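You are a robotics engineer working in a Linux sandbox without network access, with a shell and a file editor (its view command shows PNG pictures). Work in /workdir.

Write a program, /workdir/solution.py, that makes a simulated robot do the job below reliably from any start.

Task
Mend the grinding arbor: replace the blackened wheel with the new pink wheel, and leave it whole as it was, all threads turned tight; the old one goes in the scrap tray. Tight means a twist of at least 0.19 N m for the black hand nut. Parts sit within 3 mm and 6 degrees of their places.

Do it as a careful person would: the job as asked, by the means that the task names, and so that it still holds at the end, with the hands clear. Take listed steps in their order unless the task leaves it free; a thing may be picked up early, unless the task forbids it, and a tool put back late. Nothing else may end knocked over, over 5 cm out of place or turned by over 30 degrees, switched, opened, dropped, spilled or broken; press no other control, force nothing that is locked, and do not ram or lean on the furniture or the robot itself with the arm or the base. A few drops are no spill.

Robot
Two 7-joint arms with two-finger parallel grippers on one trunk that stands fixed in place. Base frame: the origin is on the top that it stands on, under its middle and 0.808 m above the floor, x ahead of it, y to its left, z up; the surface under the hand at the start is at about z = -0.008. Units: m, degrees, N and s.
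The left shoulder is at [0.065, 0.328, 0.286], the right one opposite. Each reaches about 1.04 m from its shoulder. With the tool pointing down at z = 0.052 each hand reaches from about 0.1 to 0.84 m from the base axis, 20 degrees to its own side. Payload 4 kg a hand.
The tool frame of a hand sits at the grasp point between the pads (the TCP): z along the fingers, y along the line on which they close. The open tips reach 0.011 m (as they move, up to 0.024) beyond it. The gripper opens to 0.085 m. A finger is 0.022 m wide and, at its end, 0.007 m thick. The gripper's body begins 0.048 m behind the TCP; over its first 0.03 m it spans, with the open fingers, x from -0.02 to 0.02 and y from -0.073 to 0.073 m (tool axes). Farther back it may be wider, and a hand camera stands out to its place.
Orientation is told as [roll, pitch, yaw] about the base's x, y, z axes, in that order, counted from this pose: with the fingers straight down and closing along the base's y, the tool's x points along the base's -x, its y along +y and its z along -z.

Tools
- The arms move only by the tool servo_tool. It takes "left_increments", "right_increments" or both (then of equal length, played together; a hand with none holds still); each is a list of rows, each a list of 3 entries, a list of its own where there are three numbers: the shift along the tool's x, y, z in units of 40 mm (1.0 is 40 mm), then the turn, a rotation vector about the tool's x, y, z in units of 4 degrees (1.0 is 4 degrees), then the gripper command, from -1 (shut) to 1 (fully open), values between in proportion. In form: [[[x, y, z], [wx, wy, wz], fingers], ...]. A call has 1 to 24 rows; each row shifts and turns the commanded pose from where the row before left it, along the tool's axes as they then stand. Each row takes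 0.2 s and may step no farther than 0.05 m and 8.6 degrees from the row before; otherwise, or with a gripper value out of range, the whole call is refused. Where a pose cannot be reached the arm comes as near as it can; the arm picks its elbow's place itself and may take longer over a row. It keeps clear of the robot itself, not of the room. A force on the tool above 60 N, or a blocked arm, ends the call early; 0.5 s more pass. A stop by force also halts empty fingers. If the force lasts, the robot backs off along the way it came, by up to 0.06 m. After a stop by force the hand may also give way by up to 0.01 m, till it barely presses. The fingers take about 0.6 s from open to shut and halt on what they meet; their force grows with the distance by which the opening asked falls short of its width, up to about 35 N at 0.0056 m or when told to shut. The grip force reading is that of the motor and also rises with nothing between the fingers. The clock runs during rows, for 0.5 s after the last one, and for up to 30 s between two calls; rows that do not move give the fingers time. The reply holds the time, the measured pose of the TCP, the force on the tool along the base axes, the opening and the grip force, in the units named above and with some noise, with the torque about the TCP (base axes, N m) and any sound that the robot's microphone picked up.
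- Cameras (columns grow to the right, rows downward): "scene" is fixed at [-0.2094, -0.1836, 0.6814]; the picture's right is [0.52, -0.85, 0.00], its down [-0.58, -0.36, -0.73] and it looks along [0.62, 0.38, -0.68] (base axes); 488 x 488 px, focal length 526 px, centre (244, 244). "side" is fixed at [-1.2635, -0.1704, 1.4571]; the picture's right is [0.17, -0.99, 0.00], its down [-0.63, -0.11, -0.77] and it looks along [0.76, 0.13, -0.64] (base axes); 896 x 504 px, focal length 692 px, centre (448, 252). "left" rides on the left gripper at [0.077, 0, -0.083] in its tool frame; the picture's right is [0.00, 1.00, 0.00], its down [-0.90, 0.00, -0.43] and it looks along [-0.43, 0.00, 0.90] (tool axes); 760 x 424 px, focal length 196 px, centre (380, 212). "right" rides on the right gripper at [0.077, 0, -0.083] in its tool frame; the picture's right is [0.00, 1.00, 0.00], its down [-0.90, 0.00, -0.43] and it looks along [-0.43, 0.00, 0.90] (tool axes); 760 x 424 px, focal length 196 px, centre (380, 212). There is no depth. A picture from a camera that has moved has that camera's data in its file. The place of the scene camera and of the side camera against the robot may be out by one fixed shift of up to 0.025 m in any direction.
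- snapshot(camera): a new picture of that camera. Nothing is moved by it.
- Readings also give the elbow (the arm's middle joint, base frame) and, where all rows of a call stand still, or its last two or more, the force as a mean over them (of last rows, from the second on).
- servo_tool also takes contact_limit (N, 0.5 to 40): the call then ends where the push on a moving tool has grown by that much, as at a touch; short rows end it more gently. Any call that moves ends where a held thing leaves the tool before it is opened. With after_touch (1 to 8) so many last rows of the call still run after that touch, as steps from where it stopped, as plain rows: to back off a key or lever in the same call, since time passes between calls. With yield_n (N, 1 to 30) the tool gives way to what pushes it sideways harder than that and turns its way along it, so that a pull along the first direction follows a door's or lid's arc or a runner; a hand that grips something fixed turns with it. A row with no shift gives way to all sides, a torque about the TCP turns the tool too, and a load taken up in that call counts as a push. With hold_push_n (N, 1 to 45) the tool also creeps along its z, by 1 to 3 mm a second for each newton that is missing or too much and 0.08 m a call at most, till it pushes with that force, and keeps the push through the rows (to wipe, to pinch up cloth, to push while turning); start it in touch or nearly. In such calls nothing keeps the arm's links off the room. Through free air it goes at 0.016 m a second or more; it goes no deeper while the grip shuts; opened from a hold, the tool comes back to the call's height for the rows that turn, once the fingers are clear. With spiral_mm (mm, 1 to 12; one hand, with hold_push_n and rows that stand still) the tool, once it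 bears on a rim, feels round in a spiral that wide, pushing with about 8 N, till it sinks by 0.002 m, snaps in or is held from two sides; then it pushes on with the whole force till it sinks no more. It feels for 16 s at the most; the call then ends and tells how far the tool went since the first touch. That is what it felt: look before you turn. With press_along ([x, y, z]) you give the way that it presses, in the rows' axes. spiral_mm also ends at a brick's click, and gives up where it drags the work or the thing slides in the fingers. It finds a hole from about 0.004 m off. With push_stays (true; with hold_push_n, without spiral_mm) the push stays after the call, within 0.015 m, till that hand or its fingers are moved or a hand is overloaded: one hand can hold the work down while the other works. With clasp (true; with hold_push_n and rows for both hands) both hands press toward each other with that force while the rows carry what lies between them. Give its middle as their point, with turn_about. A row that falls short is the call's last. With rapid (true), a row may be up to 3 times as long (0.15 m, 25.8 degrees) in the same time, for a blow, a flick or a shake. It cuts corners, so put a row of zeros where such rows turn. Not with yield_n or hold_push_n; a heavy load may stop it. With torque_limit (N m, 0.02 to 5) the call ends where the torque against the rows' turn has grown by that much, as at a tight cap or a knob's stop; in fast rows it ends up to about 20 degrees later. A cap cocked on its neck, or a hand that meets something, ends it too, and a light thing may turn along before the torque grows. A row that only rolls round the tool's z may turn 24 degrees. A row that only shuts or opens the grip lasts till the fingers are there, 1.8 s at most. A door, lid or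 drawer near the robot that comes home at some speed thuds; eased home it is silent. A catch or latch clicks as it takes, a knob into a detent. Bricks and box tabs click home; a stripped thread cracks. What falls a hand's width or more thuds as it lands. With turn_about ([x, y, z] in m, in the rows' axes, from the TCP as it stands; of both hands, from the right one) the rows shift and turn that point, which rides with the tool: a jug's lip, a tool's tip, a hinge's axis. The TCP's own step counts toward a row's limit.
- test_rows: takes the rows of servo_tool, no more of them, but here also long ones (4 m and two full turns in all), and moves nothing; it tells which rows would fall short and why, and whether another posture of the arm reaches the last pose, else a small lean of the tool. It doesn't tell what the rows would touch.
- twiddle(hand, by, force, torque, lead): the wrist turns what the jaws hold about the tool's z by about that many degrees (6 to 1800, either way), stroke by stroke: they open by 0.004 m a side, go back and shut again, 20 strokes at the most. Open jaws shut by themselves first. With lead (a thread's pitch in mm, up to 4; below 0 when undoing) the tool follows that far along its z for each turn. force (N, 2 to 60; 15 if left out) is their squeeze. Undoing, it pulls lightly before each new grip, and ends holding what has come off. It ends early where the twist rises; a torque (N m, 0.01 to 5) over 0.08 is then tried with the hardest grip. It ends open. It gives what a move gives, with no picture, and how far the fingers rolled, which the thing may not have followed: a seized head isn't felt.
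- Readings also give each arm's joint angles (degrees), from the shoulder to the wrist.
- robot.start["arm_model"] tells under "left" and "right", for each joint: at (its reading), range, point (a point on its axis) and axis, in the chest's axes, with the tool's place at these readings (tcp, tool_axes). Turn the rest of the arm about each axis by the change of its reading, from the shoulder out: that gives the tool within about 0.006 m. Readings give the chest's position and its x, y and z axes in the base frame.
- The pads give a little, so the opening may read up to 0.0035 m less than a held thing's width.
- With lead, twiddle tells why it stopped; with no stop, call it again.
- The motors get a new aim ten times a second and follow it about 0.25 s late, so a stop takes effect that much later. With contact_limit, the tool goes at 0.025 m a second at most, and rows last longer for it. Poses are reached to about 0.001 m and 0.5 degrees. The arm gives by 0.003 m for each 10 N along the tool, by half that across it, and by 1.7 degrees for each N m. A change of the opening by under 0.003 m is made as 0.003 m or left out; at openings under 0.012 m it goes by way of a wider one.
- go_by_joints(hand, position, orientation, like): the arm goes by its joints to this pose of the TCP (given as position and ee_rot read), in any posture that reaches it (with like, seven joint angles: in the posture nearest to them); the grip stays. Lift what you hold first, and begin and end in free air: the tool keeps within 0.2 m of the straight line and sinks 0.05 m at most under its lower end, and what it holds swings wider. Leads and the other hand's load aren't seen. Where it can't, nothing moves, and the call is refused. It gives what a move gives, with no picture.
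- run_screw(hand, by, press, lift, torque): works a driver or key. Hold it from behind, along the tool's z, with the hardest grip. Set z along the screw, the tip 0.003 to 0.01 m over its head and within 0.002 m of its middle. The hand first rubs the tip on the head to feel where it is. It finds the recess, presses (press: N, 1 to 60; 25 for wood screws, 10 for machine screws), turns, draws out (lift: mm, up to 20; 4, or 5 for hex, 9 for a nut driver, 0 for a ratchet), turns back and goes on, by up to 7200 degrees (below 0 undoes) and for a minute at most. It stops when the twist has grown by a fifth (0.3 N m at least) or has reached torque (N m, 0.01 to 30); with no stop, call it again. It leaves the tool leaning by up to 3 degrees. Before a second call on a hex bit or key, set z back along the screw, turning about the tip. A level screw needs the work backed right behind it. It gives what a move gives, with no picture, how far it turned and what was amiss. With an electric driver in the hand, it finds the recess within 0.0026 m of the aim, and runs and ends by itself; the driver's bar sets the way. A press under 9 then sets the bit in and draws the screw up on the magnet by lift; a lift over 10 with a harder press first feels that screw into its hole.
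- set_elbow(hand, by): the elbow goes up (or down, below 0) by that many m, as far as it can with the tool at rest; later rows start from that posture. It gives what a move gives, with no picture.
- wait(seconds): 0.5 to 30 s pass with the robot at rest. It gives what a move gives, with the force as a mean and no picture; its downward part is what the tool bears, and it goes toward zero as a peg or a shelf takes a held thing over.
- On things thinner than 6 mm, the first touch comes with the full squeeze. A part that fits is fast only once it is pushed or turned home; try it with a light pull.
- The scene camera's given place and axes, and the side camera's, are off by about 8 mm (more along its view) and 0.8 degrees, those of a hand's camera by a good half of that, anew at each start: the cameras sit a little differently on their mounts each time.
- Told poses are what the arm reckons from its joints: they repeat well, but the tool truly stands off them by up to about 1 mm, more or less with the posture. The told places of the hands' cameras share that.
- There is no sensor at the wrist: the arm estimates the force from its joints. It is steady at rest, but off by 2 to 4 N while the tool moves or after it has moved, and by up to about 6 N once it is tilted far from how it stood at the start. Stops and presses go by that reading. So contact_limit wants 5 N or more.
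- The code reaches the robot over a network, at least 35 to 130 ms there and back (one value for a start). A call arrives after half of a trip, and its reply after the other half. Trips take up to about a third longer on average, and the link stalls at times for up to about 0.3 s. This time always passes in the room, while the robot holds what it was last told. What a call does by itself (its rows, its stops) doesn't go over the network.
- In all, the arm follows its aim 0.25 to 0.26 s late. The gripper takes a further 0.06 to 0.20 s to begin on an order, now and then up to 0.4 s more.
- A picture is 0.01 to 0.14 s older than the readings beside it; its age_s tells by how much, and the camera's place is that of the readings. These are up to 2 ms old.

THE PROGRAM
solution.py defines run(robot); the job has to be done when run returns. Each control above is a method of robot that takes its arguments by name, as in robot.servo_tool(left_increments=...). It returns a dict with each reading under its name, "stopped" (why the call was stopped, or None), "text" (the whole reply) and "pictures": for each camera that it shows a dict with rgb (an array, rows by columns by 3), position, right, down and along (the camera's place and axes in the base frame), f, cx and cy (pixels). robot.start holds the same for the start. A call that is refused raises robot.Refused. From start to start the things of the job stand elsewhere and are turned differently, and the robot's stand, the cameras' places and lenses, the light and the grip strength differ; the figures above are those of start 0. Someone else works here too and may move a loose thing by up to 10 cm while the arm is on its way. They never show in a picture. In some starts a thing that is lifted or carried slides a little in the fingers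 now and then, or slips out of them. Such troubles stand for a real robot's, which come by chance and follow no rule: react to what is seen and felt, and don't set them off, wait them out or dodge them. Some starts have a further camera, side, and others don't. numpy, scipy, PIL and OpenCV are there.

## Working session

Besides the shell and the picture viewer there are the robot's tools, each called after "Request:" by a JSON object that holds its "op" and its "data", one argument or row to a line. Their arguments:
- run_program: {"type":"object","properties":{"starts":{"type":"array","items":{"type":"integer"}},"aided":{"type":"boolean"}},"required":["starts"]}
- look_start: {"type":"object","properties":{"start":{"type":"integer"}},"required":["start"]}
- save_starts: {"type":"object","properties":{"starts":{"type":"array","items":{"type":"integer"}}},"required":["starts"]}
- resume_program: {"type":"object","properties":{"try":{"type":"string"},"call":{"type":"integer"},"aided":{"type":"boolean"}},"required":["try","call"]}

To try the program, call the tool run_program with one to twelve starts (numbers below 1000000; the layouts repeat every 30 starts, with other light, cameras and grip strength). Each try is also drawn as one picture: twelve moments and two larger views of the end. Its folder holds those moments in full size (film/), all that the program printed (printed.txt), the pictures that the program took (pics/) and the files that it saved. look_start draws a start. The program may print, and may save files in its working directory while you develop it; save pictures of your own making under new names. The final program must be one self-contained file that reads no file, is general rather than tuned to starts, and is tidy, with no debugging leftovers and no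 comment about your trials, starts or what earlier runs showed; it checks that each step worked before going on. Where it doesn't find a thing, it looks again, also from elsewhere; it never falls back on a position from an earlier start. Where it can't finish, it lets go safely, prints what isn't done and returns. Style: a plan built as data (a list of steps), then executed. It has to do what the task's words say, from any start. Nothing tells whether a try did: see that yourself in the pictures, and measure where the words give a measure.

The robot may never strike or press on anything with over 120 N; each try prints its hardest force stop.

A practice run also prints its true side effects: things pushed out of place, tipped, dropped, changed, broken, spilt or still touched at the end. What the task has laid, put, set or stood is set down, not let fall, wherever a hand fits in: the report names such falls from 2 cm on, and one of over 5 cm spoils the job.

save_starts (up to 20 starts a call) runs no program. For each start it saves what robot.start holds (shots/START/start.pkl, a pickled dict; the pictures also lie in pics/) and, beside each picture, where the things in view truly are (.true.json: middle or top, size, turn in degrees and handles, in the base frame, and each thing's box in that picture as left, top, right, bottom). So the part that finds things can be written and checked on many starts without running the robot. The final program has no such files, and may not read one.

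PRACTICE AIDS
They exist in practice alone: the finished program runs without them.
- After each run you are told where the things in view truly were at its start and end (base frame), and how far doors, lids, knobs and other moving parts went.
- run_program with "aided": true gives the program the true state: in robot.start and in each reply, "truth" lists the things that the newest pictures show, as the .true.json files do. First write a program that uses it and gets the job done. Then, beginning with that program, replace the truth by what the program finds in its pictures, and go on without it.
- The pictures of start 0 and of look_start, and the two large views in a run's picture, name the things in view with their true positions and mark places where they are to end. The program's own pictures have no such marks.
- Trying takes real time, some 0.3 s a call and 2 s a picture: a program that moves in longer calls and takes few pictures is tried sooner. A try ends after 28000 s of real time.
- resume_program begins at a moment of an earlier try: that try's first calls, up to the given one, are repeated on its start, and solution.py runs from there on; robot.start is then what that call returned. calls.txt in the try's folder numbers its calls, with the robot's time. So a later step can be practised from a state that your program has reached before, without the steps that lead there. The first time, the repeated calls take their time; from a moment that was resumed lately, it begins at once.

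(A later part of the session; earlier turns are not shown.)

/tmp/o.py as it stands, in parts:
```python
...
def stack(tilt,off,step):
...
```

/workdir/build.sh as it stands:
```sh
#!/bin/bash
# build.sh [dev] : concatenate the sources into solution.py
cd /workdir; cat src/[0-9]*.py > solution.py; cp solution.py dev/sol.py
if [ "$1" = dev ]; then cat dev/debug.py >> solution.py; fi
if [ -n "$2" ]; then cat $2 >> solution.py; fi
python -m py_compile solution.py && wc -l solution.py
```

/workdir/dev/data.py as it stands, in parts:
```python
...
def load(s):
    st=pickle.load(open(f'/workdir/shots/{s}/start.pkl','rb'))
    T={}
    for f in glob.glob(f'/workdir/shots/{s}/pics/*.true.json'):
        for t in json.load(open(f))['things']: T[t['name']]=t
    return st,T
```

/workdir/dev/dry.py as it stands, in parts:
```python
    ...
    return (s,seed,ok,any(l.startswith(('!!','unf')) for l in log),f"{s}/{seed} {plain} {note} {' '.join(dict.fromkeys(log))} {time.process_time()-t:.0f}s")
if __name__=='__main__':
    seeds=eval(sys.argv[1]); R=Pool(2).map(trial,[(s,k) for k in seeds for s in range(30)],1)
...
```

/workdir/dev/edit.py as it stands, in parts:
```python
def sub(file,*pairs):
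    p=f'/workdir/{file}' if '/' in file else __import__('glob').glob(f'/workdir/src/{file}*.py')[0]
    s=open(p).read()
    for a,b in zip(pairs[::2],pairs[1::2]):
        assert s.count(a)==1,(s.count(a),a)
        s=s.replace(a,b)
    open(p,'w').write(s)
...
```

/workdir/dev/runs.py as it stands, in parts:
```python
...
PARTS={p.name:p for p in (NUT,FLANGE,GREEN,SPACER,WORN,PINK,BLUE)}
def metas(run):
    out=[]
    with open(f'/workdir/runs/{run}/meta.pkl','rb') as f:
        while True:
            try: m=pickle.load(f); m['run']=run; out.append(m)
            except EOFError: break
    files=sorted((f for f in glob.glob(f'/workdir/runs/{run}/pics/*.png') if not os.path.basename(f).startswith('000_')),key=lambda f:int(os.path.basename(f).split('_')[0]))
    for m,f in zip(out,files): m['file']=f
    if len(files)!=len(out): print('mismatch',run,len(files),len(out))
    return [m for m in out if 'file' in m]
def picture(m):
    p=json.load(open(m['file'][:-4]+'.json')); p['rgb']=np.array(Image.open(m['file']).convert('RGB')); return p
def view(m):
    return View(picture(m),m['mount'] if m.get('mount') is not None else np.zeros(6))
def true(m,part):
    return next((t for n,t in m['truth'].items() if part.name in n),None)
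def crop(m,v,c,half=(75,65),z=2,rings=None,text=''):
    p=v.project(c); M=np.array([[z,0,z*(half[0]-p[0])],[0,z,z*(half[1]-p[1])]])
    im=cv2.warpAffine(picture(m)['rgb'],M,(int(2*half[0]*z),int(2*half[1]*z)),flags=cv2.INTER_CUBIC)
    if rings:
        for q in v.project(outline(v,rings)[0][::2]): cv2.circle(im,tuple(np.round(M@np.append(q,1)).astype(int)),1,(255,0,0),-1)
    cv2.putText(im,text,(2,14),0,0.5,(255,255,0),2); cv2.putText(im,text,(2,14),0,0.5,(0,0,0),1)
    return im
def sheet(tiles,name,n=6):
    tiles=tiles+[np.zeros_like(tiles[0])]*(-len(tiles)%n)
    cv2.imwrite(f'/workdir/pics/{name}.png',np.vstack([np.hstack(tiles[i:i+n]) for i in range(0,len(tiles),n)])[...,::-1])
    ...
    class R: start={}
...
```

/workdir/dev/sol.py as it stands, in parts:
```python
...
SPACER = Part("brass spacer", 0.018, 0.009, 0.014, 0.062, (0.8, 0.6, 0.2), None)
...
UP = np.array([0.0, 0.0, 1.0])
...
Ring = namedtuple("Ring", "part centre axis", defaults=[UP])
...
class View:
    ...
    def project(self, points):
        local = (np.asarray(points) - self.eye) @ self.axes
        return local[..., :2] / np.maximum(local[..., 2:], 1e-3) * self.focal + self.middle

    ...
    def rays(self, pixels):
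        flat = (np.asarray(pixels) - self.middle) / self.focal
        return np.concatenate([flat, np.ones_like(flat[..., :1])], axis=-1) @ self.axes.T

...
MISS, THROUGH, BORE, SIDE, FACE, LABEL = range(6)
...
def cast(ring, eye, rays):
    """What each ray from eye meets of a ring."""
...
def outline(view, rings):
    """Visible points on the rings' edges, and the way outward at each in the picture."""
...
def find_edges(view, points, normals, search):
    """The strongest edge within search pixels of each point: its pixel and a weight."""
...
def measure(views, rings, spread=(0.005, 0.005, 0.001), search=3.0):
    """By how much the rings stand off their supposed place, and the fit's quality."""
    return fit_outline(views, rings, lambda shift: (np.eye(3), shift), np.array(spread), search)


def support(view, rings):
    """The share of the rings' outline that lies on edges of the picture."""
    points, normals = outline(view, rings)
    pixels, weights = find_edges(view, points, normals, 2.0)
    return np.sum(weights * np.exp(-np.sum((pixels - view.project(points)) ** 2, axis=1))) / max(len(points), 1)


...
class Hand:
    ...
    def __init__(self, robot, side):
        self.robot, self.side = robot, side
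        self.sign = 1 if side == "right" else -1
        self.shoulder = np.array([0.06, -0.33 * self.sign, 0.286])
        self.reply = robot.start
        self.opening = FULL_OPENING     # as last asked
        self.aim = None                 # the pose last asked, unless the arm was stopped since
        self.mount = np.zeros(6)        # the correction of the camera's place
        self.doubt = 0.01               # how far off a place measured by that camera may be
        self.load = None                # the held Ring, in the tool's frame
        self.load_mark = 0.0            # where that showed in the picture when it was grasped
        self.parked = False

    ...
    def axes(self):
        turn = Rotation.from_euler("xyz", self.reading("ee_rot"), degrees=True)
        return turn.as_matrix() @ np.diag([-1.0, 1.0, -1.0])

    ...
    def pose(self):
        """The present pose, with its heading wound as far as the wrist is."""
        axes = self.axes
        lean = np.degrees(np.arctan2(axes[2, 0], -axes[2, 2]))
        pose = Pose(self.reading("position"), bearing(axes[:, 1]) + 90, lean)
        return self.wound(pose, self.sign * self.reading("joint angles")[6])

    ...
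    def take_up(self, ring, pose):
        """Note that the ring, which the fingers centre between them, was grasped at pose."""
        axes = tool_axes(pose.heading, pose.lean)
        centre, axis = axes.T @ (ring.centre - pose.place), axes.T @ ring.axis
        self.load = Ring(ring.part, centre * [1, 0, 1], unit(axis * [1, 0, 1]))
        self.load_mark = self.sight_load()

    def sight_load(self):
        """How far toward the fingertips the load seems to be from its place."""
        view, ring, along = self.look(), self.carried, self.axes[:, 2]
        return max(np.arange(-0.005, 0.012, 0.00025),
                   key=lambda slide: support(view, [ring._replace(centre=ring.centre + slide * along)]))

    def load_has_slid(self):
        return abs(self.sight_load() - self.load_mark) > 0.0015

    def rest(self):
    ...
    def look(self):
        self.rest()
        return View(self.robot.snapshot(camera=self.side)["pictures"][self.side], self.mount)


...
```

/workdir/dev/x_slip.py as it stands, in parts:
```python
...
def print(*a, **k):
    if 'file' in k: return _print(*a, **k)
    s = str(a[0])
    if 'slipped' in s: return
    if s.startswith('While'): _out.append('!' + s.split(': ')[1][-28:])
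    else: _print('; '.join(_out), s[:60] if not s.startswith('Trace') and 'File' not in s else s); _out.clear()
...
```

```bash
cd /workdir; cat src/00_head.py; sed -n 1,110p src/10_vision.py
```

```text
"""Mend the grinding arbor: swap the blackened wheel for the pink one.

The stack is taken off the spindle from the top down and laid out on the table,
the blackened wheel goes into the scrap tray, and the stack is built up again on
the pink wheel.  PLAN, at the end of the file, lists the steps; Job carries them out.

Lengths are in m and angles in degrees; places are in the robot's base frame.
"""

from collections import namedtuple
from contextlib import suppress
from itertools import islice, product

import cv2
import numpy as np
from scipy import ndimage
from scipy.optimize import least_squares
from scipy.spatial.transform import Rotation

# ---------------------------------------------------------------------------
# The things of the job
# ---------------------------------------------------------------------------

# Every part is a ring.  "seat" is the height of its underside over the table
# when it sits on the spindle.  Colours are relative to the table's; "label" is
# the colour of a wheel's paper label.
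Part = namedtuple("Part", "name radius bore height seat colour label")

CREAM = (1.25, 1.2, 1.13)
NUT = Part("black hand nut", 0.0177, 0.007, 0.016, 0.1005, (0.28, 0.28, 0.31), None)
FLANGE = Part("steel flange", 0.021, 0.009, 0.012, 0.088, (1.02, 1.0, 1.05), None)
GREEN = Part("thin green wheel", 0.028, 0.0095, 0.012, 0.076, (0.58, 0.93, 0.76), CREAM)
SPACER = Part("brass spacer", 0.018, 0.009, 0.014, 0.062, (0.8, 0.6, 0.2), None)
WORN = Part("blackened wheel", 0.028, 0.0095, 0.020, 0.042, (0.5, 0.38, 0.42), (0.6, 0.55, 0.5))
PINK = Part("pink wheel", 0.028, 0.0095, 0.020, 0.042, (1.28, 0.78, 0.88), CREAM)
BLUE = Part("coarse blue wheel", 0.028, 0.0095, 0.016, None, (0.58, 0.8, 1.2), CREAM)
PLATE = Part("arbor's foot", 0.051, 0.0, 0.012, 0.0, (0.5, 0.58, 0.62), None)

LABEL_RADIUS = 0.020
SPINDLE_TOP = 0.113
THREAD_PITCH = 0.00175
THREAD_LENGTH = 0.0105
COLLAR = 0.005              # the height of the narrow collar on the nut's underside
TRAY_SIZE = np.array([0.13, 0.11, 0.03])
TRAY_FLOOR = 0.004

UP = np.array([0.0, 0.0, 1.0])

# A part in space: its middle and the direction of its axis.
Ring = namedtuple("Ring", "part centre axis", defaults=[UP])


class Setback(Exception):
    """A step did not work out this time."""


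class NoWay(Setback):
    """No clear way leads to where a hand is wanted."""


class Slip(Setback):
    """A ring has left the fingers."""

    def __init__(self, ring):
        super().__init__(f"the {ring.part.name} slipped out of the fingers")
        self.ring = ring


def unit(vector):
    return vector / np.linalg.norm(vector, axis=-1, keepdims=True)


def wrap(angle):
    return (angle + 180.0) % 360.0 - 180.0


def bearing(vector):
    return np.degrees(np.arctan2(vector[1], vector[0]))


def toward(angle):
    return np.array([np.cos(np.radians(angle)), np.sin(np.radians(angle)), 0.0])


def at_height(place, z):
    return np.array([place[0], place[1], z])


def apart(a, b):
    """Distance as seen from above."""
    return np.linalg.norm(np.asarray(a)[..., :2] - np.asarray(b)[..., :2], axis=-1)


def level_grid(centre, reach, step, z):
    """Points of a level square around centre; the first index runs along x."""
    offsets = np.arange(-reach, reach + step / 2, step)
    x, y = np.meshgrid(centre[0] + offsets, centre[1] + offsets, indexing="ij")
    return np.stack([x, y, np.full_like(x, z)], axis=-1)


def is_level(ring):
    return abs(ring.axis[2]) > 0.995


def top_face(ring):
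    """A ring's upper face, as a ring without height."""
    return Ring(ring.part._replace(height=1e-4), ring.centre + ring.axis * ring.part.height / 2, ring.axis)


def stacked(parts, foot):
    """The rings of parts that sit on the spindle whose foot is given."""
    return [Ring(part, foot + UP * (part.seat + part.height / 2)) for part in parts]


# ---------------------------------------------------------------------------
# Pictures
# ---------------------------------------------------------------------------

def shades(rgb):
    """Brightness and two colour differences, weighted for comparing patches."""
    red, green, blue = np.moveaxis(np.asarray(rgb, np.float32), -1, 0)
    return np.stack([(red + green + blue) / 3, 1.3 * (red - green),
                     1.3 * (blue - (red + green) / 2)], axis=-1)


class View:
    """A picture with its camera's place, in colours relative to the table's.

    mount corrects the camera's place: a shift and a rotation vector (radians),
    both in the camera's axes.
    """

    def __init__(self, picture, mount=np.zeros(6)):
        self.told_eye = np.asarray(picture["position"], float)
        self.told_axes = np.column_stack([picture[k] for k in ("right", "down", "along")])
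        self.focal = picture["f"]
        self.middle = np.array([picture["cx"], picture["cy"]]) - 0.5
        self.rgb = np.asarray(picture["rgb"], np.float32)
        self.size = np.array(self.rgb.shape[1::-1])
        self.remount(mount)
        self.rgb = self.rgb / self._table_colour()
        self.shades = shades(self.rgb)

    def remount(self, mount):
        self.eye = self.told_eye + self.told_axes @ mount[:3]
        self.axes = self.told_axes @ Rotation.from_rotvec(mount[3:]).as_matrix()

    def _table_colour(self):
        """The usual colour of the brighter half of the table near the camera's aim."""
        aim = self.ground(self.middle - [0, 0.15 * self.size[1]], 0.0)
        if self.eye[2] > 0.58:
            aim = np.array([0.4, 0.0, 0.0])
        reach = min(0.25, self.eye[2])
        points = level_grid(aim, reach, reach / 25, 0.0).reshape(-1, 3)
        colours = self.sample(self.rgb, points[self.shows(points)])
        if len(colours) < 50:
            colours = self.rgb[::8, ::8].reshape(-1, 3)
        light = colours.sum(axis=1)
        usual = (light >= np.percentile(light, 40)) & (light <= np.percentile(light, 80))
        return np.maximum(np.median(colours[usual], axis=0), 1.0)

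    def project(self, points):
        local = (np.asarray(points) - self.eye) @ self.axes
        return local[..., :2] / np.maximum(local[..., 2:], 1e-3) * self.focal + self.middle

    def shows(self, points, margin=1):
        pixels = self.project(points)
        return np.all((pixels >= margin) & (pixels <= self.size - 1 - margin), axis=-1)

    def rays(self, pixels):
        flat = (np.asarray(pixels) - self.middle) / self.focal
        return np.concatenate([flat, np.ones_like(flat[..., :1])], axis=-1) @ self.axes.T

    def ground(self, pixels, z):
        """Where the rays of these pixels meet the level z."""
        rays = self.rays(pixels)
        return self.eye + rays * (z - self.eye[2]) / np.minimum(rays[..., 2:], -1e-3)

    def scale(self, point):
        """Pixels per metre at this point."""
        return self.focal / max((point - self.eye) @ self.axes[:, 2], 0.02)

    def sample(self, image, points):
        return read_pixels(image, self.project(points))


def read_pixels(image, pixels):
    """Interpolated values of an image at (column, row) places."""
    where = [pixels[..., 1], pixels[..., 0]]
    if image.ndim == 2:
        return ndimage.map_coordinates(image, where, order=1, mode="nearest")
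    return np.stack([read_pixels(image[..., k], pixels) for k in range(image.shape[2])], axis=-1)


# ---------------------------------------------------------------------------
# Finding rings: paint what they should look like, and match that
# ---------------------------------------------------------------------------

MISS, THROUGH, BORE, SIDE, FACE, LABEL = range(6)
BORE_COLOUR = (0.3, 0.3, 0.3)


def cast(ring, eye, rays):
    """What each ray from eye meets of a ring."""
    part, origin, axis = ring.part, eye - ring.centre, ring.axis
    faces = (np.array([-0.5, 0.5]) * part.height - origin @ axis) / (rays @ axis + 1e-9)[..., None]
    crossings = origin + rays[..., None, :] * np.clip(np.sort(faces), 0, 10)[..., None]
    first, second = np.moveaxis(crossings - (crossings @ axis)[..., None] * axis, -2, 0)
    way = second - first
    share = np.clip(-np.sum(first * way, -1) / (np.sum(way * way, -1) + 1e-12), 0, 1)
    enters, passes, leaves = np.linalg.norm([first, first + share[..., None] * way, second], axis=-1)
    return np.select(
        [(enters < part.bore) & (leaves < part.bore), enters < part.bore,
         (enters < LABEL_RADIUS) & (part.label is not None), enters < part.radius,
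         passes < part.radius],
        [THROUGH, BORE, LABEL, FACE, SIDE], MISS)


def paint(view, rings, pixels):
    """The expected shades of these pixels; rings are listed from the lowest up."""
    rays = view.rays(pixels)
    image = np.full(rays.shape, 0.92, np.float32)
    for ring in rings:
        colour, met = np.array(ring.part.colour), cast(ring, view.eye, rays)
```

Request:
{"op": "run_program", "data": {
  "starts": [126]
}}

```text
start 126: the program ran to its end; ended at 809 s after 534 calls; force stops 0; side effects: none; picture: runs/028_start126/film.png
truly, at the start (base frame, m): pink wheel middle [0.326, 0.281, 0.005], turned 127.0 degrees; wide brass spacer middle [0.28, 0.123, 0.064], turned -124.0 degrees; thin green wheel middle [0.28, 0.123, 0.077], turned -124.0 degrees; steel flange middle [0.28, 0.123, 0.089], turned -124.0 degrees; black hand nut middle [0.28, 0.123, 0.104], turned -124.0 degrees; blackened wheel middle [0.28, 0.123, 0.047], turned -124.0 degrees; scrap top [0.194, -0.089, -0.001], turned -123.0 degrees; leaflet middle [0.607, 0.09, 0.128], turned -128.0 degrees; scrap tray middle [0.194, -0.089, 0.01], turned -123.0 degrees; coarse blue wheel middle [0.482, 0.312, 0.003], turned -124.0 degrees
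truly, at the end (base frame, m): pink wheel middle [0.281, 0.123, 0.047], turned 71.0 degrees; wide brass spacer middle [0.281, 0.123, 0.064], turned -109.0 degrees; thin green wheel middle [0.28, 0.123, 0.077], turned -109.0 degrees; steel flange middle [0.281, 0.123, 0.089], turned -125.0 degrees; black hand nut middle [0.28, 0.123, 0.104], turned -58.0 degrees; blackened wheel middle [0.195, -0.091, 0.009], turned -8.0 degrees; scrap top [0.194, -0.089, -0.001], turned -123.0 degrees
While trying to take off the flange: the steel flange slipped out of the fingers.
The arbor is mended and the blackened wheel is in the scrap tray.
calls 534 real 683s cpu 14s
```

```bash
cd /workdir/dev; grep -n "> sight_load" ../runs/028_start126/log.txt | tr '\n' ' '; cat > t_126.py <<'EOF'
from runs import *
ms=[m for m in metas('028_start126') if m.get('load') and 'sight_load' in m['where'] and 'spacer' in m['load'][0]]
for m in ms: print(m['where'],m['file'],m['load'],m['mount']*1000)
m=ms[-1]; part=SPACER
zs=np.arange(-0.005,0.012,0.00025)
import matplotlib; 
def tool_of(p,m):
    p0=picture(m)
    A0=np.column_stack([p0[k] for k in('right','down','along')]); A=np.column_stack([p[k] for k in('right','down','along')])
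    Rr=A@A0.T
    return np.array(p['position'])+Rr@(m['pose'][0]-np.array(p0['position'])), Rr@m['axes']
tiles=[]
for n in (377,384,409,415,440,446,471,477):
    mm=dict(m,file=f'/workdir/runs/026_start126/pics/{n}_right.png')
    p=picture(mm); v=view(mm); c,R=tool_of(p,m)
    ring=Ring(part,c+R@m['load'][1],R@m['load'][2])
    s=np.array([support(v,[ring._replace(centre=ring.centre+z*R[:,2])]) for z in zs])
    print(n,zs[s.argmax()]*1000,(s[:36]*100).round().astype(int))
    tiles.append(crop(mm,v,ring.centre,half=(50,45),z=4,rings=[ring._replace(centre=ring.centre+zs[s.argmax()]*R[:,2])],text=str(n)))
sheet(tiles,'slide126',4)
EOF
sed -i 's/^import matplotlib; *$//' t_126.py; python t_126.py
```

```text
166:> sight_load 0.75 187:> sight_load -0.75 217:> sight_load -2.75 237:> sight_load 0.5 257:> sight_load -1.25 278:> sight_load -3.25 319:> sight_load -2.25 325:> sight_load -2.0 360:> sight_load -0.75 366:> sight_load -0.25 426:> sight_load -1.5 432:> sight_load -2.25 465:> sight_load -2.0 471:> sight_load -1.0 503:> sight_load -1.25 510:> sight_load -0.5 take_off/lift_off/take_up/sight_load/look /workdir/runs/028_start126/pics/266_right.png ('brass spacer', array([ 0., -0.,  0.]), array([ 0.,  0., -1.])) [-0.7  0.9 -3.1  0.1  3.7  2. ]
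put_on/present/pick_up/take_up/sight_load/look /workdir/runs/028_start126/pics/353_right.png ('brass spacer', array([-0.,  0.,  0.]), array([ 0.,  0., -1.])) [-0.7  0.9 -3.1  0.1  3.7  2. ]
put_on/present/load_has_slid/sight_load/look /workdir/runs/028_start126/pics/359_right.png ('brass spacer', array([-0.,  0.,  0.]), array([ 0.,  0., -1.])) [-0.7  0.9 -3.1  0.1  3.7  2. ]
377 -0.4999999999999961 [ 9 11 13 16 19 23 27 30 35 37 37 37 36 38 40 43 47 49 49 45 39 31 24 18 14 11 10  9  8  7  7  7  7  7  7  6]
384 -2.249999999999998 [19 22 24 27 30 35 38 41 44 46 49 49 49 49 48 47 47 48 47 45 41 35 29 23 19 16 16 15 14 14 13 13 13 13 12 13]
409 -0.7499999999999963 [18 21 24 28 31 33 35 36 36 34 32 31 31 33 37 42 45 46 43 37 31 24 19 15 12 10  9  9  8  8  7  7  7  7  7  7]
415 -3.2499999999999987 [25 28 32 37 42 45 47 48 47 47 45 44 42 40 39 39 40 41 40 36 32 27 23 20 17 15 14 13 12 12 12 11 11 11 10 10]
440 -0.9999999999999966 [13 15 18 22 26 31 34 36 38 38 39 38 39 41 46 51 53 52 48 40 32 25 19 16 12 11 10  9  8  8  7  7  7  7  7  6]
446 -2.9999999999999982 [21 24 28 32 38 43 48 51 52 51 50 48 46 45 45 47 49 50 47 42 36 29 23 19 16 14 13 13 13 13 11 11 11 11 11 10]
471 -0.7499999999999963 [13 15 17 20 24 27 31 33 35 37 36 36 37 38 40 44 48 50 49 44 37 29 22 17 13 11 10  9  8  7  7  6  6  7  7  7]
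477 -0.7499999999999963 [21 23 26 30 35 40 44 48 50 51 50 48 45 43 43 45 49 52 52 49 44 38 32 26 22 19 16 14 12 11 12 11 11 12 11 11]
```

View /workdir/pics/slide126.png

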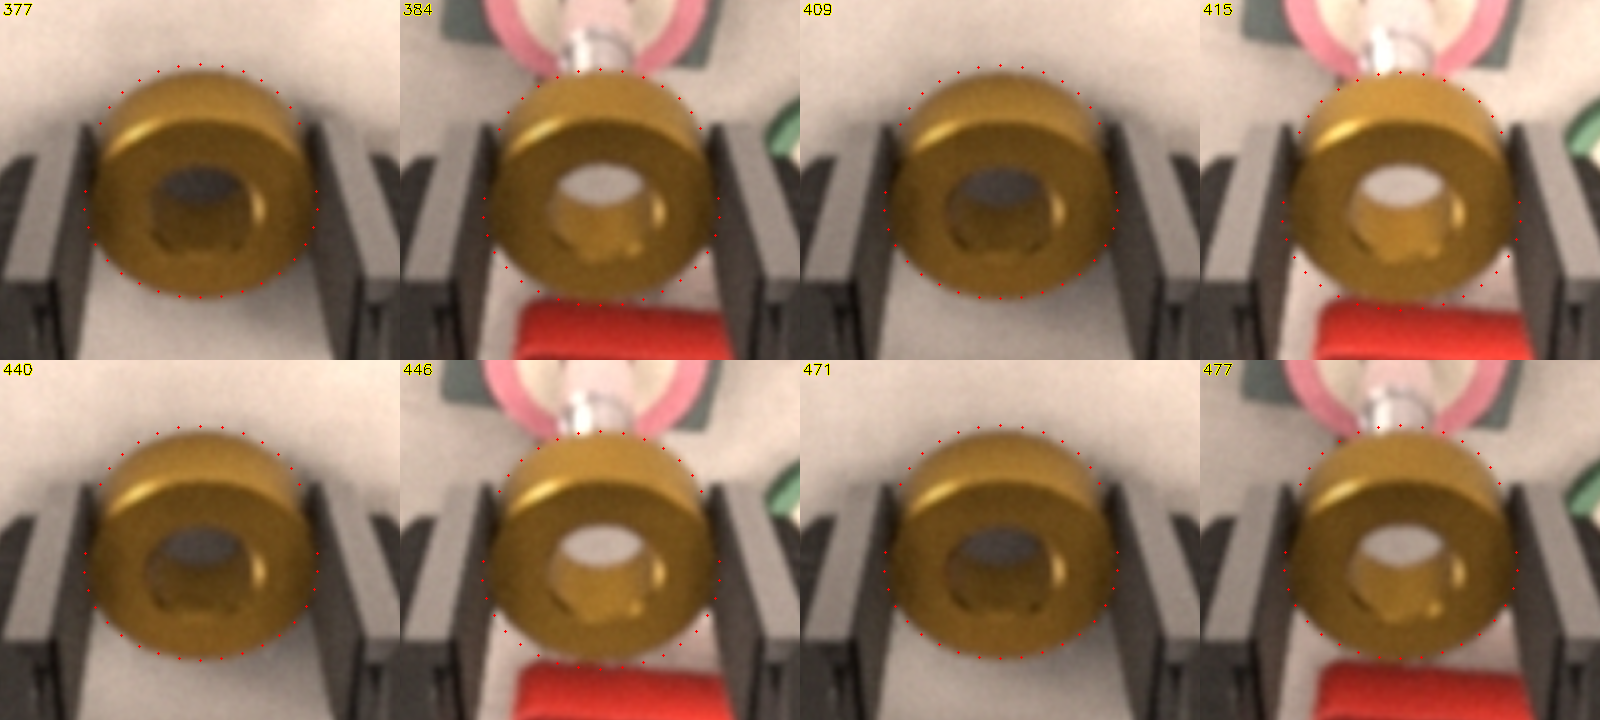

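```bash
cd /workdir/dev; cat > t_slide2.py <<'EOF'
from runs import *
from multiprocessing import Pool
zs=np.arange(-0.005,0.012,0.00025)
def curve(v,ring,al): return np.array([support(v,[ring._replace(centre=ring.centre+z*al)]) for z in zs])
def A(c0,c1): 
    return (np.argmax(np.correlate(c1-c1.mean(),c0-c0.mean(),'full'))-len(c0)+1)*0.25
def marks(v,ring,al,c0):
    r=ring._replace(centre=ring.centre+zs[c0.argmax()]*al)
    pts,nr=outline(v,[r]); px,w=find_edges(v,pts,nr,3.0)
    drift=(v.project(pts+0.001*al)-v.project(pts))/0.001
    return px,nr,w,drift
def edges_at(view,start,normals,search):
    class V: shades=view.shades; project=staticmethod(lambda p:p)
    return find_edges(V,start,normals,search)
def B(v,mk):
    px,nr,w,drift=mk; out=[]
    for z in zs:
        p,w2=edges_at(v,px+z*drift,nr,2.0)
        out.append(np.sum(w*w2*np.exp(-np.sum((p-px-z*drift)**2,1)))/w.sum())
    out=np.array(out); return zs[out.argmax()]*1000,out.max(),out[20]
def grad(v):
    s=v.shades; g=np.sqrt(sum(ndimage.gaussian_gradient_magnitude(s[...,k],0.8)**2 for k in range(3)))
    return np.minimum(g,0.06).astype(np.float32)
def C(v0,v1,ring0):
    c=v0.project(ring0.centre).round().astype(int); h=70
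    x,y=np.meshgrid(np.arange(c[0]-h,c[0]+h),np.arange(c[1]-h,c[1]+h))
    met=cast(ring0,v0.eye,v0.rays(np.stack([x,y],-1)))
    mask=ndimage.binary_dilation(met!=MISS,iterations=2).astype(np.uint8)
    t=grad(v0)[c[1]-h:c[1]+h,c[0]-h:c[0]+h]; s=grad(v1)[c[1]-h-14:c[1]+h+14,c[0]-h:c[0]+h]
    r=cv2.matchTemplate(s,t,cv2.TM_CCOEFF_NORMED,mask=mask)[:,0]
    return 14-r.argmax(),r.max(),r[14]
def one(job):
    name,(m0,p0,R0),(m1,p1,R1),load,tr=job
    part=PARTS[load[0]]
    v0,v1=view(m0),view(m1); r0=Ring(part,p0+R0@load[1],R0@load[2]); r1=Ring(part,p1+R1@load[1],R1@load[2])
    c0,c1=curve(v0,r0,R0[:,2]),curve(v1,r1,R1[:,2])
    return name,part.name,tr,(zs[c1.argmax()]-zs[c0.argmax()])*1000,A(c0,c1),B(v1,marks(v0,r0,R0[:,2],c0)),C(v0,v1,r0)
def jobs():
  J=[]
  for run in sorted(os.listdir('/workdir/runs')):
    if not os.path.exists(f'/workdir/runs/{run}/meta.pkl'): continue
    ref=None
    try: ms=metas(run)
    except Exception as e: continue
    for m in ms:
        if m.get('load') and 'sight_load' in m['where']:
            part=PARTS[m['load'][0]]; t=true(m,part); R=m['axes']
            d=R.T@(np.array(t[0])-m['pose'][0])*1000 if t else np.full(3,np.nan)
            if 'take_up' in m['where']: ref=(m,d)
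            elif ref: J.append((run+':'+os.path.basename(m['file'])[:3],(ref[0],ref[0]['pose'][0],ref[0]['axes']),(m,m['pose'][0],R),m['load'],d-ref[1]))
  m=[m for m in metas('028_start126') if m.get('load') and 'sight_load' in m['where'] and 'spacer' in m['load'][0]][-1]
  def fake(n):
    mm=dict(m,file=f'/workdir/runs/026_start126/pics/{n}_right.png'); p=picture(mm); p0=picture(m)
    A0=np.column_stack([p0[k] for k in('right','down','along')]); A1=np.column_stack([p[k] for k in('right','down','along')]); Rr=A1@A0.T
    return mm,np.array(p['position'])+Rr@(m['pose'][0]-np.array(p0['position'])), Rr@m['axes']
  for a,b in [(377,384),(409,415),(440,446),(471,477),(502,508),(533,539),(564,570),(595,601),(626,632)]:
    J.append((f'126:{b}',fake(a),fake(b),m['load'],np.zeros(3)))
  return J
if __name__=='__main__':
    res=Pool(os.cpu_count()).map(one,jobs()); pickle.dump(res,open('/tmp/slide2.pkl','wb'))
    print(len(res))
    for n,p,tr,o,a,b,c in res:
        if max(abs(o),abs(a),abs(b[0]))>1.1 or abs(c[0])>1 or np.nanmax(np.append(abs(tr),0))>1.5 or n.startswith('126'):
            print(n,p,tr,f'old {o:.2f} A {a:.2f} B {b[0]:.2f} {b[1]:.2f} {b[2]:.2f} C {c[0]} {c[1]:.2f} {c[2]:.2f}')
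    ok=[r for r in res if abs(r[5][0])<1.2]
    for k,f in dict(old=lambda r:r[3],A=lambda r:r[4],B=lambda r:r[5][0],C=lambda r:r[6][0],B0=lambda r:r[5][2],C0=lambda r:r[6][2]).items():
        x=np.array([f(r) for r in ok]); print(k,'%.2f %.2f %.2f %.2f'%(x.min(),x.mean(),x.std(),x.max()))
EOF
nproc; time python t_slide2.py
```

```text
2
219
015_start35:413 steel flange [0.2 0.9 4.9] old 7.25 A 6.50 B 5.00 0.71 0.17 C 5 0.64 0.12
015_start38:355 brass spacer [ 0.1 -0.1  1.4] old 1.75 A 1.75 B 1.50 0.95 0.44 C 2 0.88 0.68
015_start41:385 brass spacer [-0.4 -0.   3.4] old 2.25 A 2.25 B 2.75 0.93 0.18 C 3 0.74 0.32
016_start70:319 brass spacer [-0.6  1.8 -0.7] old 0.00 A 0.00 B 0.00 0.96 0.96 C 0 0.85 0.85
016_start70:352 thin green wheel [ 1.7  0.5 -0.2] old 0.75 A 1.00 B 0.00 0.93 0.93 C 0 0.85 0.85
016_start72:376 brass spacer [-0. -1.  3.] old 3.00 A 3.00 B 2.75 0.93 0.22 C 3 0.73 0.32
016_start75:377 brass spacer [ 0.4  0.  -0.2] old -2.75 A 0.00 B 0.00 0.85 0.85 C 0 0.77 0.77
016_start76:360 thin green wheel [-1.  -0.8 -0.3] old -1.25 A -1.25 B 0.00 0.91 0.91 C 0 0.75 0.75
016_start76:427 black hand nut [-1.2 -1.7  0.1] old 0.25 A 0.50 B 0.25 0.73 0.67 C 0 0.57 0.57
016_start81:285 pink wheel [0.4 1.  1.4] old 1.50 A 1.50 B 1.50 0.93 0.31 C 2 0.87 0.64
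016_start81:448 black hand nut [-1.4  1.7 -0.5] old 0.75 A 0.50 B 0.25 0.84 0.79 C 0 0.71 0.71
016_start83:352 thin green wheel [-1.8 -1.7  0.4] old -0.25 A -0.25 B 0.00 0.95 0.95 C 0 0.88 0.88
016_start83:417 black hand nut [-0.   2.  -0.7] old 0.75 A 0.75 B 0.00 0.82 0.82 C 0 0.76 0.76
019_start0:449 steel flange [-0.4  0.4 -0.3] old -1.25 A 0.00 B 0.25 0.73 0.73 C 0 0.69 0.69
019_start1:518 black hand nut [ 2.2 -0.9  0.1] old -0.25 A -0.25 B 0.00 0.80 0.80 C 0 0.73 0.73
019_start10:514 steel flange [nan nan nan] old 1.50 A 0.50 B 0.25 0.74 0.73 C 0 0.73 0.73
019_start10:588 steel flange [nan nan nan] old 1.25 A 0.75 B 2.00 0.82 0.38 C 2 0.67 0.49
019_start10:621 black hand nut [ 0.4 -1.1  2.9] old 3.50 A 3.50 B 3.25 0.88 0.33 C 3 0.62 0.27
019_start10:653 black hand nut [ 0.9 -0.4 -0.7] old 1.25 A 1.00 B 0.00 0.93 0.93 C 0 0.68 0.68
019_start6:381 pink wheel [ 1.   0.7 -0.3] old 1.25 A 1.25 B 0.00 0.97 0.97 C 0 0.88 0.88
019_start6:479 steel flange [ 0.4 -0.3  4.1] old 5.00 A 4.25 B 3.00 0.60 0.17 C 3 0.60 0.23
019_start6:544 black hand nut [-0.1  2.   0.3] old 1.00 A 1.00 B 0.50 0.74 0.57 C 1 0.58 0.56
024_start1:258 black hand nut [ 2.3 -0.1 -0.8] old 0.50 A 0.50 B -0.25 0.76 0.75 C 0 0.68 0.68
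024_start1:387 black hand nut [ 2.1  0.3 -0.3] old 0.00 A 0.00 B 0.00 0.74 0.74 C 0 0.75 0.75
024_start19:348 black hand nut [ 0.7 -0.9  5. ] old 5.00 A 4.75 B 4.75 0.79 0.17 C 5 0.41 0.05
024_start19:380 black hand nut [-0.3  0.2  2.8] old 2.75 A 2.50 B 2.50 0.81 0.27 C 2 0.57 0.30
024_start4:330 black hand nut [-0.8 -1.7  0.1] old 0.00 A 0.00 B 0.00 0.80 0.80 C 0 0.83 0.83
126:384 brass spacer [0. 0. 0.] old -1.75 A -0.25 B 0.00 0.78 0.78 C 0 0.88 0.88
126:415 brass spacer [0. 0. 0.] old -2.50 A 0.00 B 0.00 0.79 0.79 C 0 0.87 0.87
126:446 brass spacer [0. 0. 0.] old -2.00 A -0.25 B 0.00 0.83 0.83 C 0 0.89 0.89
126:477 brass spacer [0. 0. 0.] old 0.00 A 0.00 B 0.00 0.82 0.82 C 0 0.88 0.88
126:508 brass spacer [0. 0. 0.] old -1.50 A -0.25 B 0.00 0.80 0.80 C 0 0.88 0.88
126:539 brass spacer [0. 0. 0.] old 0.00 A 0.00 B 0.00 0.86 0.86 C 0 0.92 0.92
126:570 brass spacer [0. 0. 0.] old -2.50 A 0.00 B 0.25 0.77 0.77 C 0 0.88 0.88
126:601 brass spacer [0. 0. 0.] old 0.25 A 0.00 B 0.00 0.84 0.84 C 0 0.89 0.89
126:632 brass spacer [0. 0. 0.] old 0.00 A 0.00 B 0.00 0.84 0.84 C 0 0.89 0.89
old -2.75 0.00 0.60 1.50
A -1.25 0.02 0.41 1.25
B -0.25 0.04 0.13 0.50
C -1.00 0.00 0.10 1.00
B0 0.51 0.85 0.11 0.99
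C0 0.46 0.78 0.12 0.94
real	0m22.195s
user	0m41.224s
sys	0m0.218s
```

```bash
cd /workdir/dev; cat edit.py | head -30; python - <<'EOF'
from edit import *
sub('20','''def support(view, rings):
    """The share of the rings' outline that lies on edges of the picture."""
    points, normals = outline(view, rings)
    pixels, weights = find_edges(view, points, normals, 2.0)
    return np.sum(weights * np.exp(-np.sum((pixels - view.project(points)) ** 2, axis=1))) / max(len(points), 1)
''','''def share_on_edges(view, points, normals):
    pixels, weights = find_edges(view, points, normals, 2.0)
    return np.sum(weights * np.exp(-np.sum((pixels - view.project(points)) ** 2, axis=1))) / max(len(points), 1)


def support(view, rings):
    """The share of the rings' outline that lies on edges of the picture."""
    return share_on_edges(view, *outline(view, rings))


def trace(view, ring):
    """A ring's outline, each point drawn onto the edge that the picture shows there."""
    points, normals = outline(view, [ring._replace(centre=ring.centre + measure([view], [ring], search=4.0)[0])])
    pixels, weights = find_edges(view, points, normals, 3.0)
    points = view.eye + view.rays(pixels) * ((points - view.eye) @ view.axes[:, 2:])
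    return points[weights > 0.3], normals[weights > 0.3]
''')
sub('30','''        self.load_mark = 0.0            # where that showed in the picture when it was grasped
''','''        self.load_outline = None        # as it was seen at the grasp, in the tool's frame
''')
sub('30','''        self.load_mark = self.sight_load()

    def sight_load(self):
        """How far toward the fingertips the load seems to be from its place."""
        view, ring, along = self.look(), self.carried, self.axes[:, 2]
        return max(np.arange(-0.005, 0.012, 0.00025),
                   key=lambda slide: support(view, [ring._replace(centre=ring.centre + slide * along)]))

    def load_has_slid(self):
        return abs(self.sight_load() - self.load_mark) > 0.0015
''','''        points, normals = trace(self.look(), self.carried)
        self.load_outline = (points - self.pose.place) @ self.axes, normals

    def load_has_slid(self):
        """Look whether the load has moved along the fingers since it was grasped."""
        view, (points, normals) = self.look(), self.load_outline
        slides = sorted(np.arange(-0.005, 0.012, 0.00025), key=abs)
        shares = [share_on_edges(view, self.pose.place + (points + slide * UP) @ self.axes.T, normals)
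                  for slide in slides]
        return abs(slides[np.argmax(shares)]) > 0.0016
''')
EOF
cd ..; ./build.sh; grep -n "sight_load\|load_mark" dev/debug.py dev/x_*.py src/*; cd dev; cat > t_slide3.py <<'EOF'
from t_slide2 import *
def one3(job):
    name,(m0,p0,R0),(m1,p1,R1),load,tr=job
    part=PARTS[load[0]]
    v0,v1=view(m0),view(m1); r0=Ring(part,p0+R0@load[1],R0@load[2])
    pts,nr=trace(v0,r0); pts=(pts-p0)@R0
    slides=sorted(np.arange(-0.005,0.012,0.00025),key=abs)
    sh=np.array([share_on_edges(v1,p1+(pts+s*UP)@R1.T,nr) for s in slides]); s=np.array(slides)
    return name,part.name,tr,s[sh.argmax()]*1000,len(pts),sh[abs(s)<0.0016].max(),sh[abs(s)>0.0016].max()
if __name__=='__main__':
    res=Pool(2).map(one3,jobs())
    for n,p,tr,s,k,a,b in res:
        if abs(s)>0.6 or a-b<0.2 or k<30 or tr[2]>1.3: print(n,p,tr,'%.2f'%s,k,'%.2f %.2f'%(a,b))
    x=np.array([r[3] for r in res if abs(r[3])<1.2]); print(len(res),len(x),x.min(),x.std(),x.max())
EOF
python t_slide3.py
```

```text
def sub(file,*pairs):
    p=f'/workdir/{file}' if '/' in file else __import__('glob').glob(f'/workdir/src/{file}*.py')[0]
    s=open(p).read()
    for a,b in zip(pairs[::2],pairs[1::2]):
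        assert s.count(a)==1,(s.count(a),a)
        s=s.replace(a,b)
    open(p,'w').write(s)
def func(file,name,new):
    """replace a def (method or function) by new text"""
    import ast,glob
    p=glob.glob(f'/workdir/src/{file}*.py')[0]; s=open(p).read(); L=s.split('\n')
    n=[x for x in ast.walk(ast.parse(s)) if isinstance(x,ast.FunctionDef) and x.name==name]; assert len(n)==1,(name,len(n))
    new=new.strip('\n').split('\n') if new.strip() else []
    end=n[0].end_lineno
    if not new:
        while end<len(L)-1 and not L[end].strip(): end+=1
    open(p,'w').write('\n'.join(L[:n[0].lineno-1]+new+L[end:]))
1716 solution.py
dev/debug.py:49:_spy(Hand, 'sight_load', lambda r: round(r * 1000, 2)); _spy(globals(), 'tray_cover', lambda r: round(r, 2))
015_start35:413 steel flange [0.2 0.9 4.9] 6.00 113 0.19 0.60
015_start38:355 brass spacer [ 0.1 -0.1  1.4] 1.75 64 0.80 0.83
015_start41:385 brass spacer [-0.4 -0.   3.4] 2.50 63 0.59 0.93
015_start41:416 brass spacer [0.8 1.4 0.8] 1.00 63 0.92 0.77
015_start56:360 thin green wheel [-0.3 -1.  -0.1] -0.75 128 0.80 0.50
015_start59:547 black hand nut [ 0.2 -0.9 -0.2] -0.75 60 0.64 0.41
016_start70:352 thin green wheel [ 1.7  0.5 -0.2] 1.00 128 0.76 0.56
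016_start70:418 black hand nut [-0.7 -1.2 -0.4] -1.00 55 0.70 0.55
016_start72:376 brass spacer [-0. -1.  3.] 3.25 64 0.28 0.80
016_start75:475 steel flange [-0.3 -0.2  0.7] 0.75 76 0.52 0.39
016_start75:508 black hand nut [ 0.4 -1.  -0. ] -0.75 53 0.52 0.21
016_start76:360 thin green wheel [-1.  -0.8 -0.3] -0.75 127 0.76 0.56
016_start77:352 thin green wheel [ 0.4 -0.1  0.5] -0.75 128 0.87 0.52
016_start81:285 pink wheel [0.4 1.  1.4] 1.50 128 0.88 0.82
016_start83:319 brass spacer [-0.6  0.5 -0.7] 0.75 64 0.88 0.48
016_start83:417 black hand nut [-0.   2.  -0.7] 0.75 53 0.75 0.39
016_start83:471 black hand nut [0.2 0.7 1.4] 0.25 53 0.73 0.35
019_start1:518 black hand nut [ 2.2 -0.9  0.1] -0.50 44 0.69 0.57
019_start10:437 thin green wheel [nan nan nan] -0.75 128 0.89 0.58
019_start10:588 steel flange [nan nan nan] 1.25 106 0.84 0.78
019_start10:621 black hand nut [ 0.4 -1.1  2.9] 3.50 40 0.50 0.81
019_start10:653 black hand nut [ 0.9 -0.4 -0.7] 1.50 41 0.78 0.76
019_start16:451 steel flange [-0.7 -0.2  0.1] -0.25 109 0.51 0.38
019_start4:631 steel flange [ 0.7  0.4 -0.7] -0.75 112 0.82 0.51
019_start4:664 black hand nut [ 0.3 -0.6  0.3] 0.50 37 0.81 0.61
019_start6:381 pink wheel [ 1.   0.7 -0.3] 1.25 128 0.80 0.67
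019_start6:479 steel flange [ 0.4 -0.3  4.1] 3.75 116 0.32 0.61
019_start6:511 steel flange [0.4 0.3 0. ] -0.50 117 0.66 0.47
019_start6:544 black hand nut [-0.1  2.   0.3] 1.00 53 0.69 0.48
024_start0:253 black hand nut [ 1.   0.7 -0.6] 0.00 35 0.55 0.45
024_start1:258 black hand nut [ 2.3 -0.1 -0.8] 1.00 46 0.72 0.66
024_start19:258 black hand nut [ 0.9 -0.6 -0.1] 1.00 45 0.56 0.48
024_start19:348 black hand nut [ 0.7 -0.9  5. ] 4.50 47 0.34 0.60
024_start19:380 black hand nut [-0.3  0.2  2.8] 2.25 46 0.60 0.69
024_start19:411 black hand nut [ 0.5 -0.4 -0. ] 0.50 49 0.69 0.56
024_start19:539 black hand nut [ 1.1 -0.4  0.1] 0.75 51 0.67 0.41
024_start7:248 black hand nut [-0.6 -0.8  0.3] 0.50 39 0.75 0.60
024_start75:274 black hand nut [-0.4 -0.5 -0.2] -1.00 35 0.68 0.60
025_start0:253 black hand nut [-0.1  0.4 -0.5] -1.25 36 0.66 0.63
025_start13:259 black hand nut [ 0.4  0.2 -0.5] -1.00 41 0.66 0.49
025_start27:311 black hand nut [0.8 0.6 0.1] 0.75 37 0.79 0.62
025_start6:250 black hand nut [-0.5  0.7 -0.2] -1.00 39 0.66 0.55
028_start126:359 brass spacer [nan nan nan] 0.75 64 0.84 0.53
028_start126:439 steel flange [nan nan nan] 1.00 93 0.51 0.41
028_start126:472 black hand nut [nan nan nan] 0.75 50 0.87 0.48
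219 206 -0.9999999999999966 0.40013959765965756 1.0000000000000053
```

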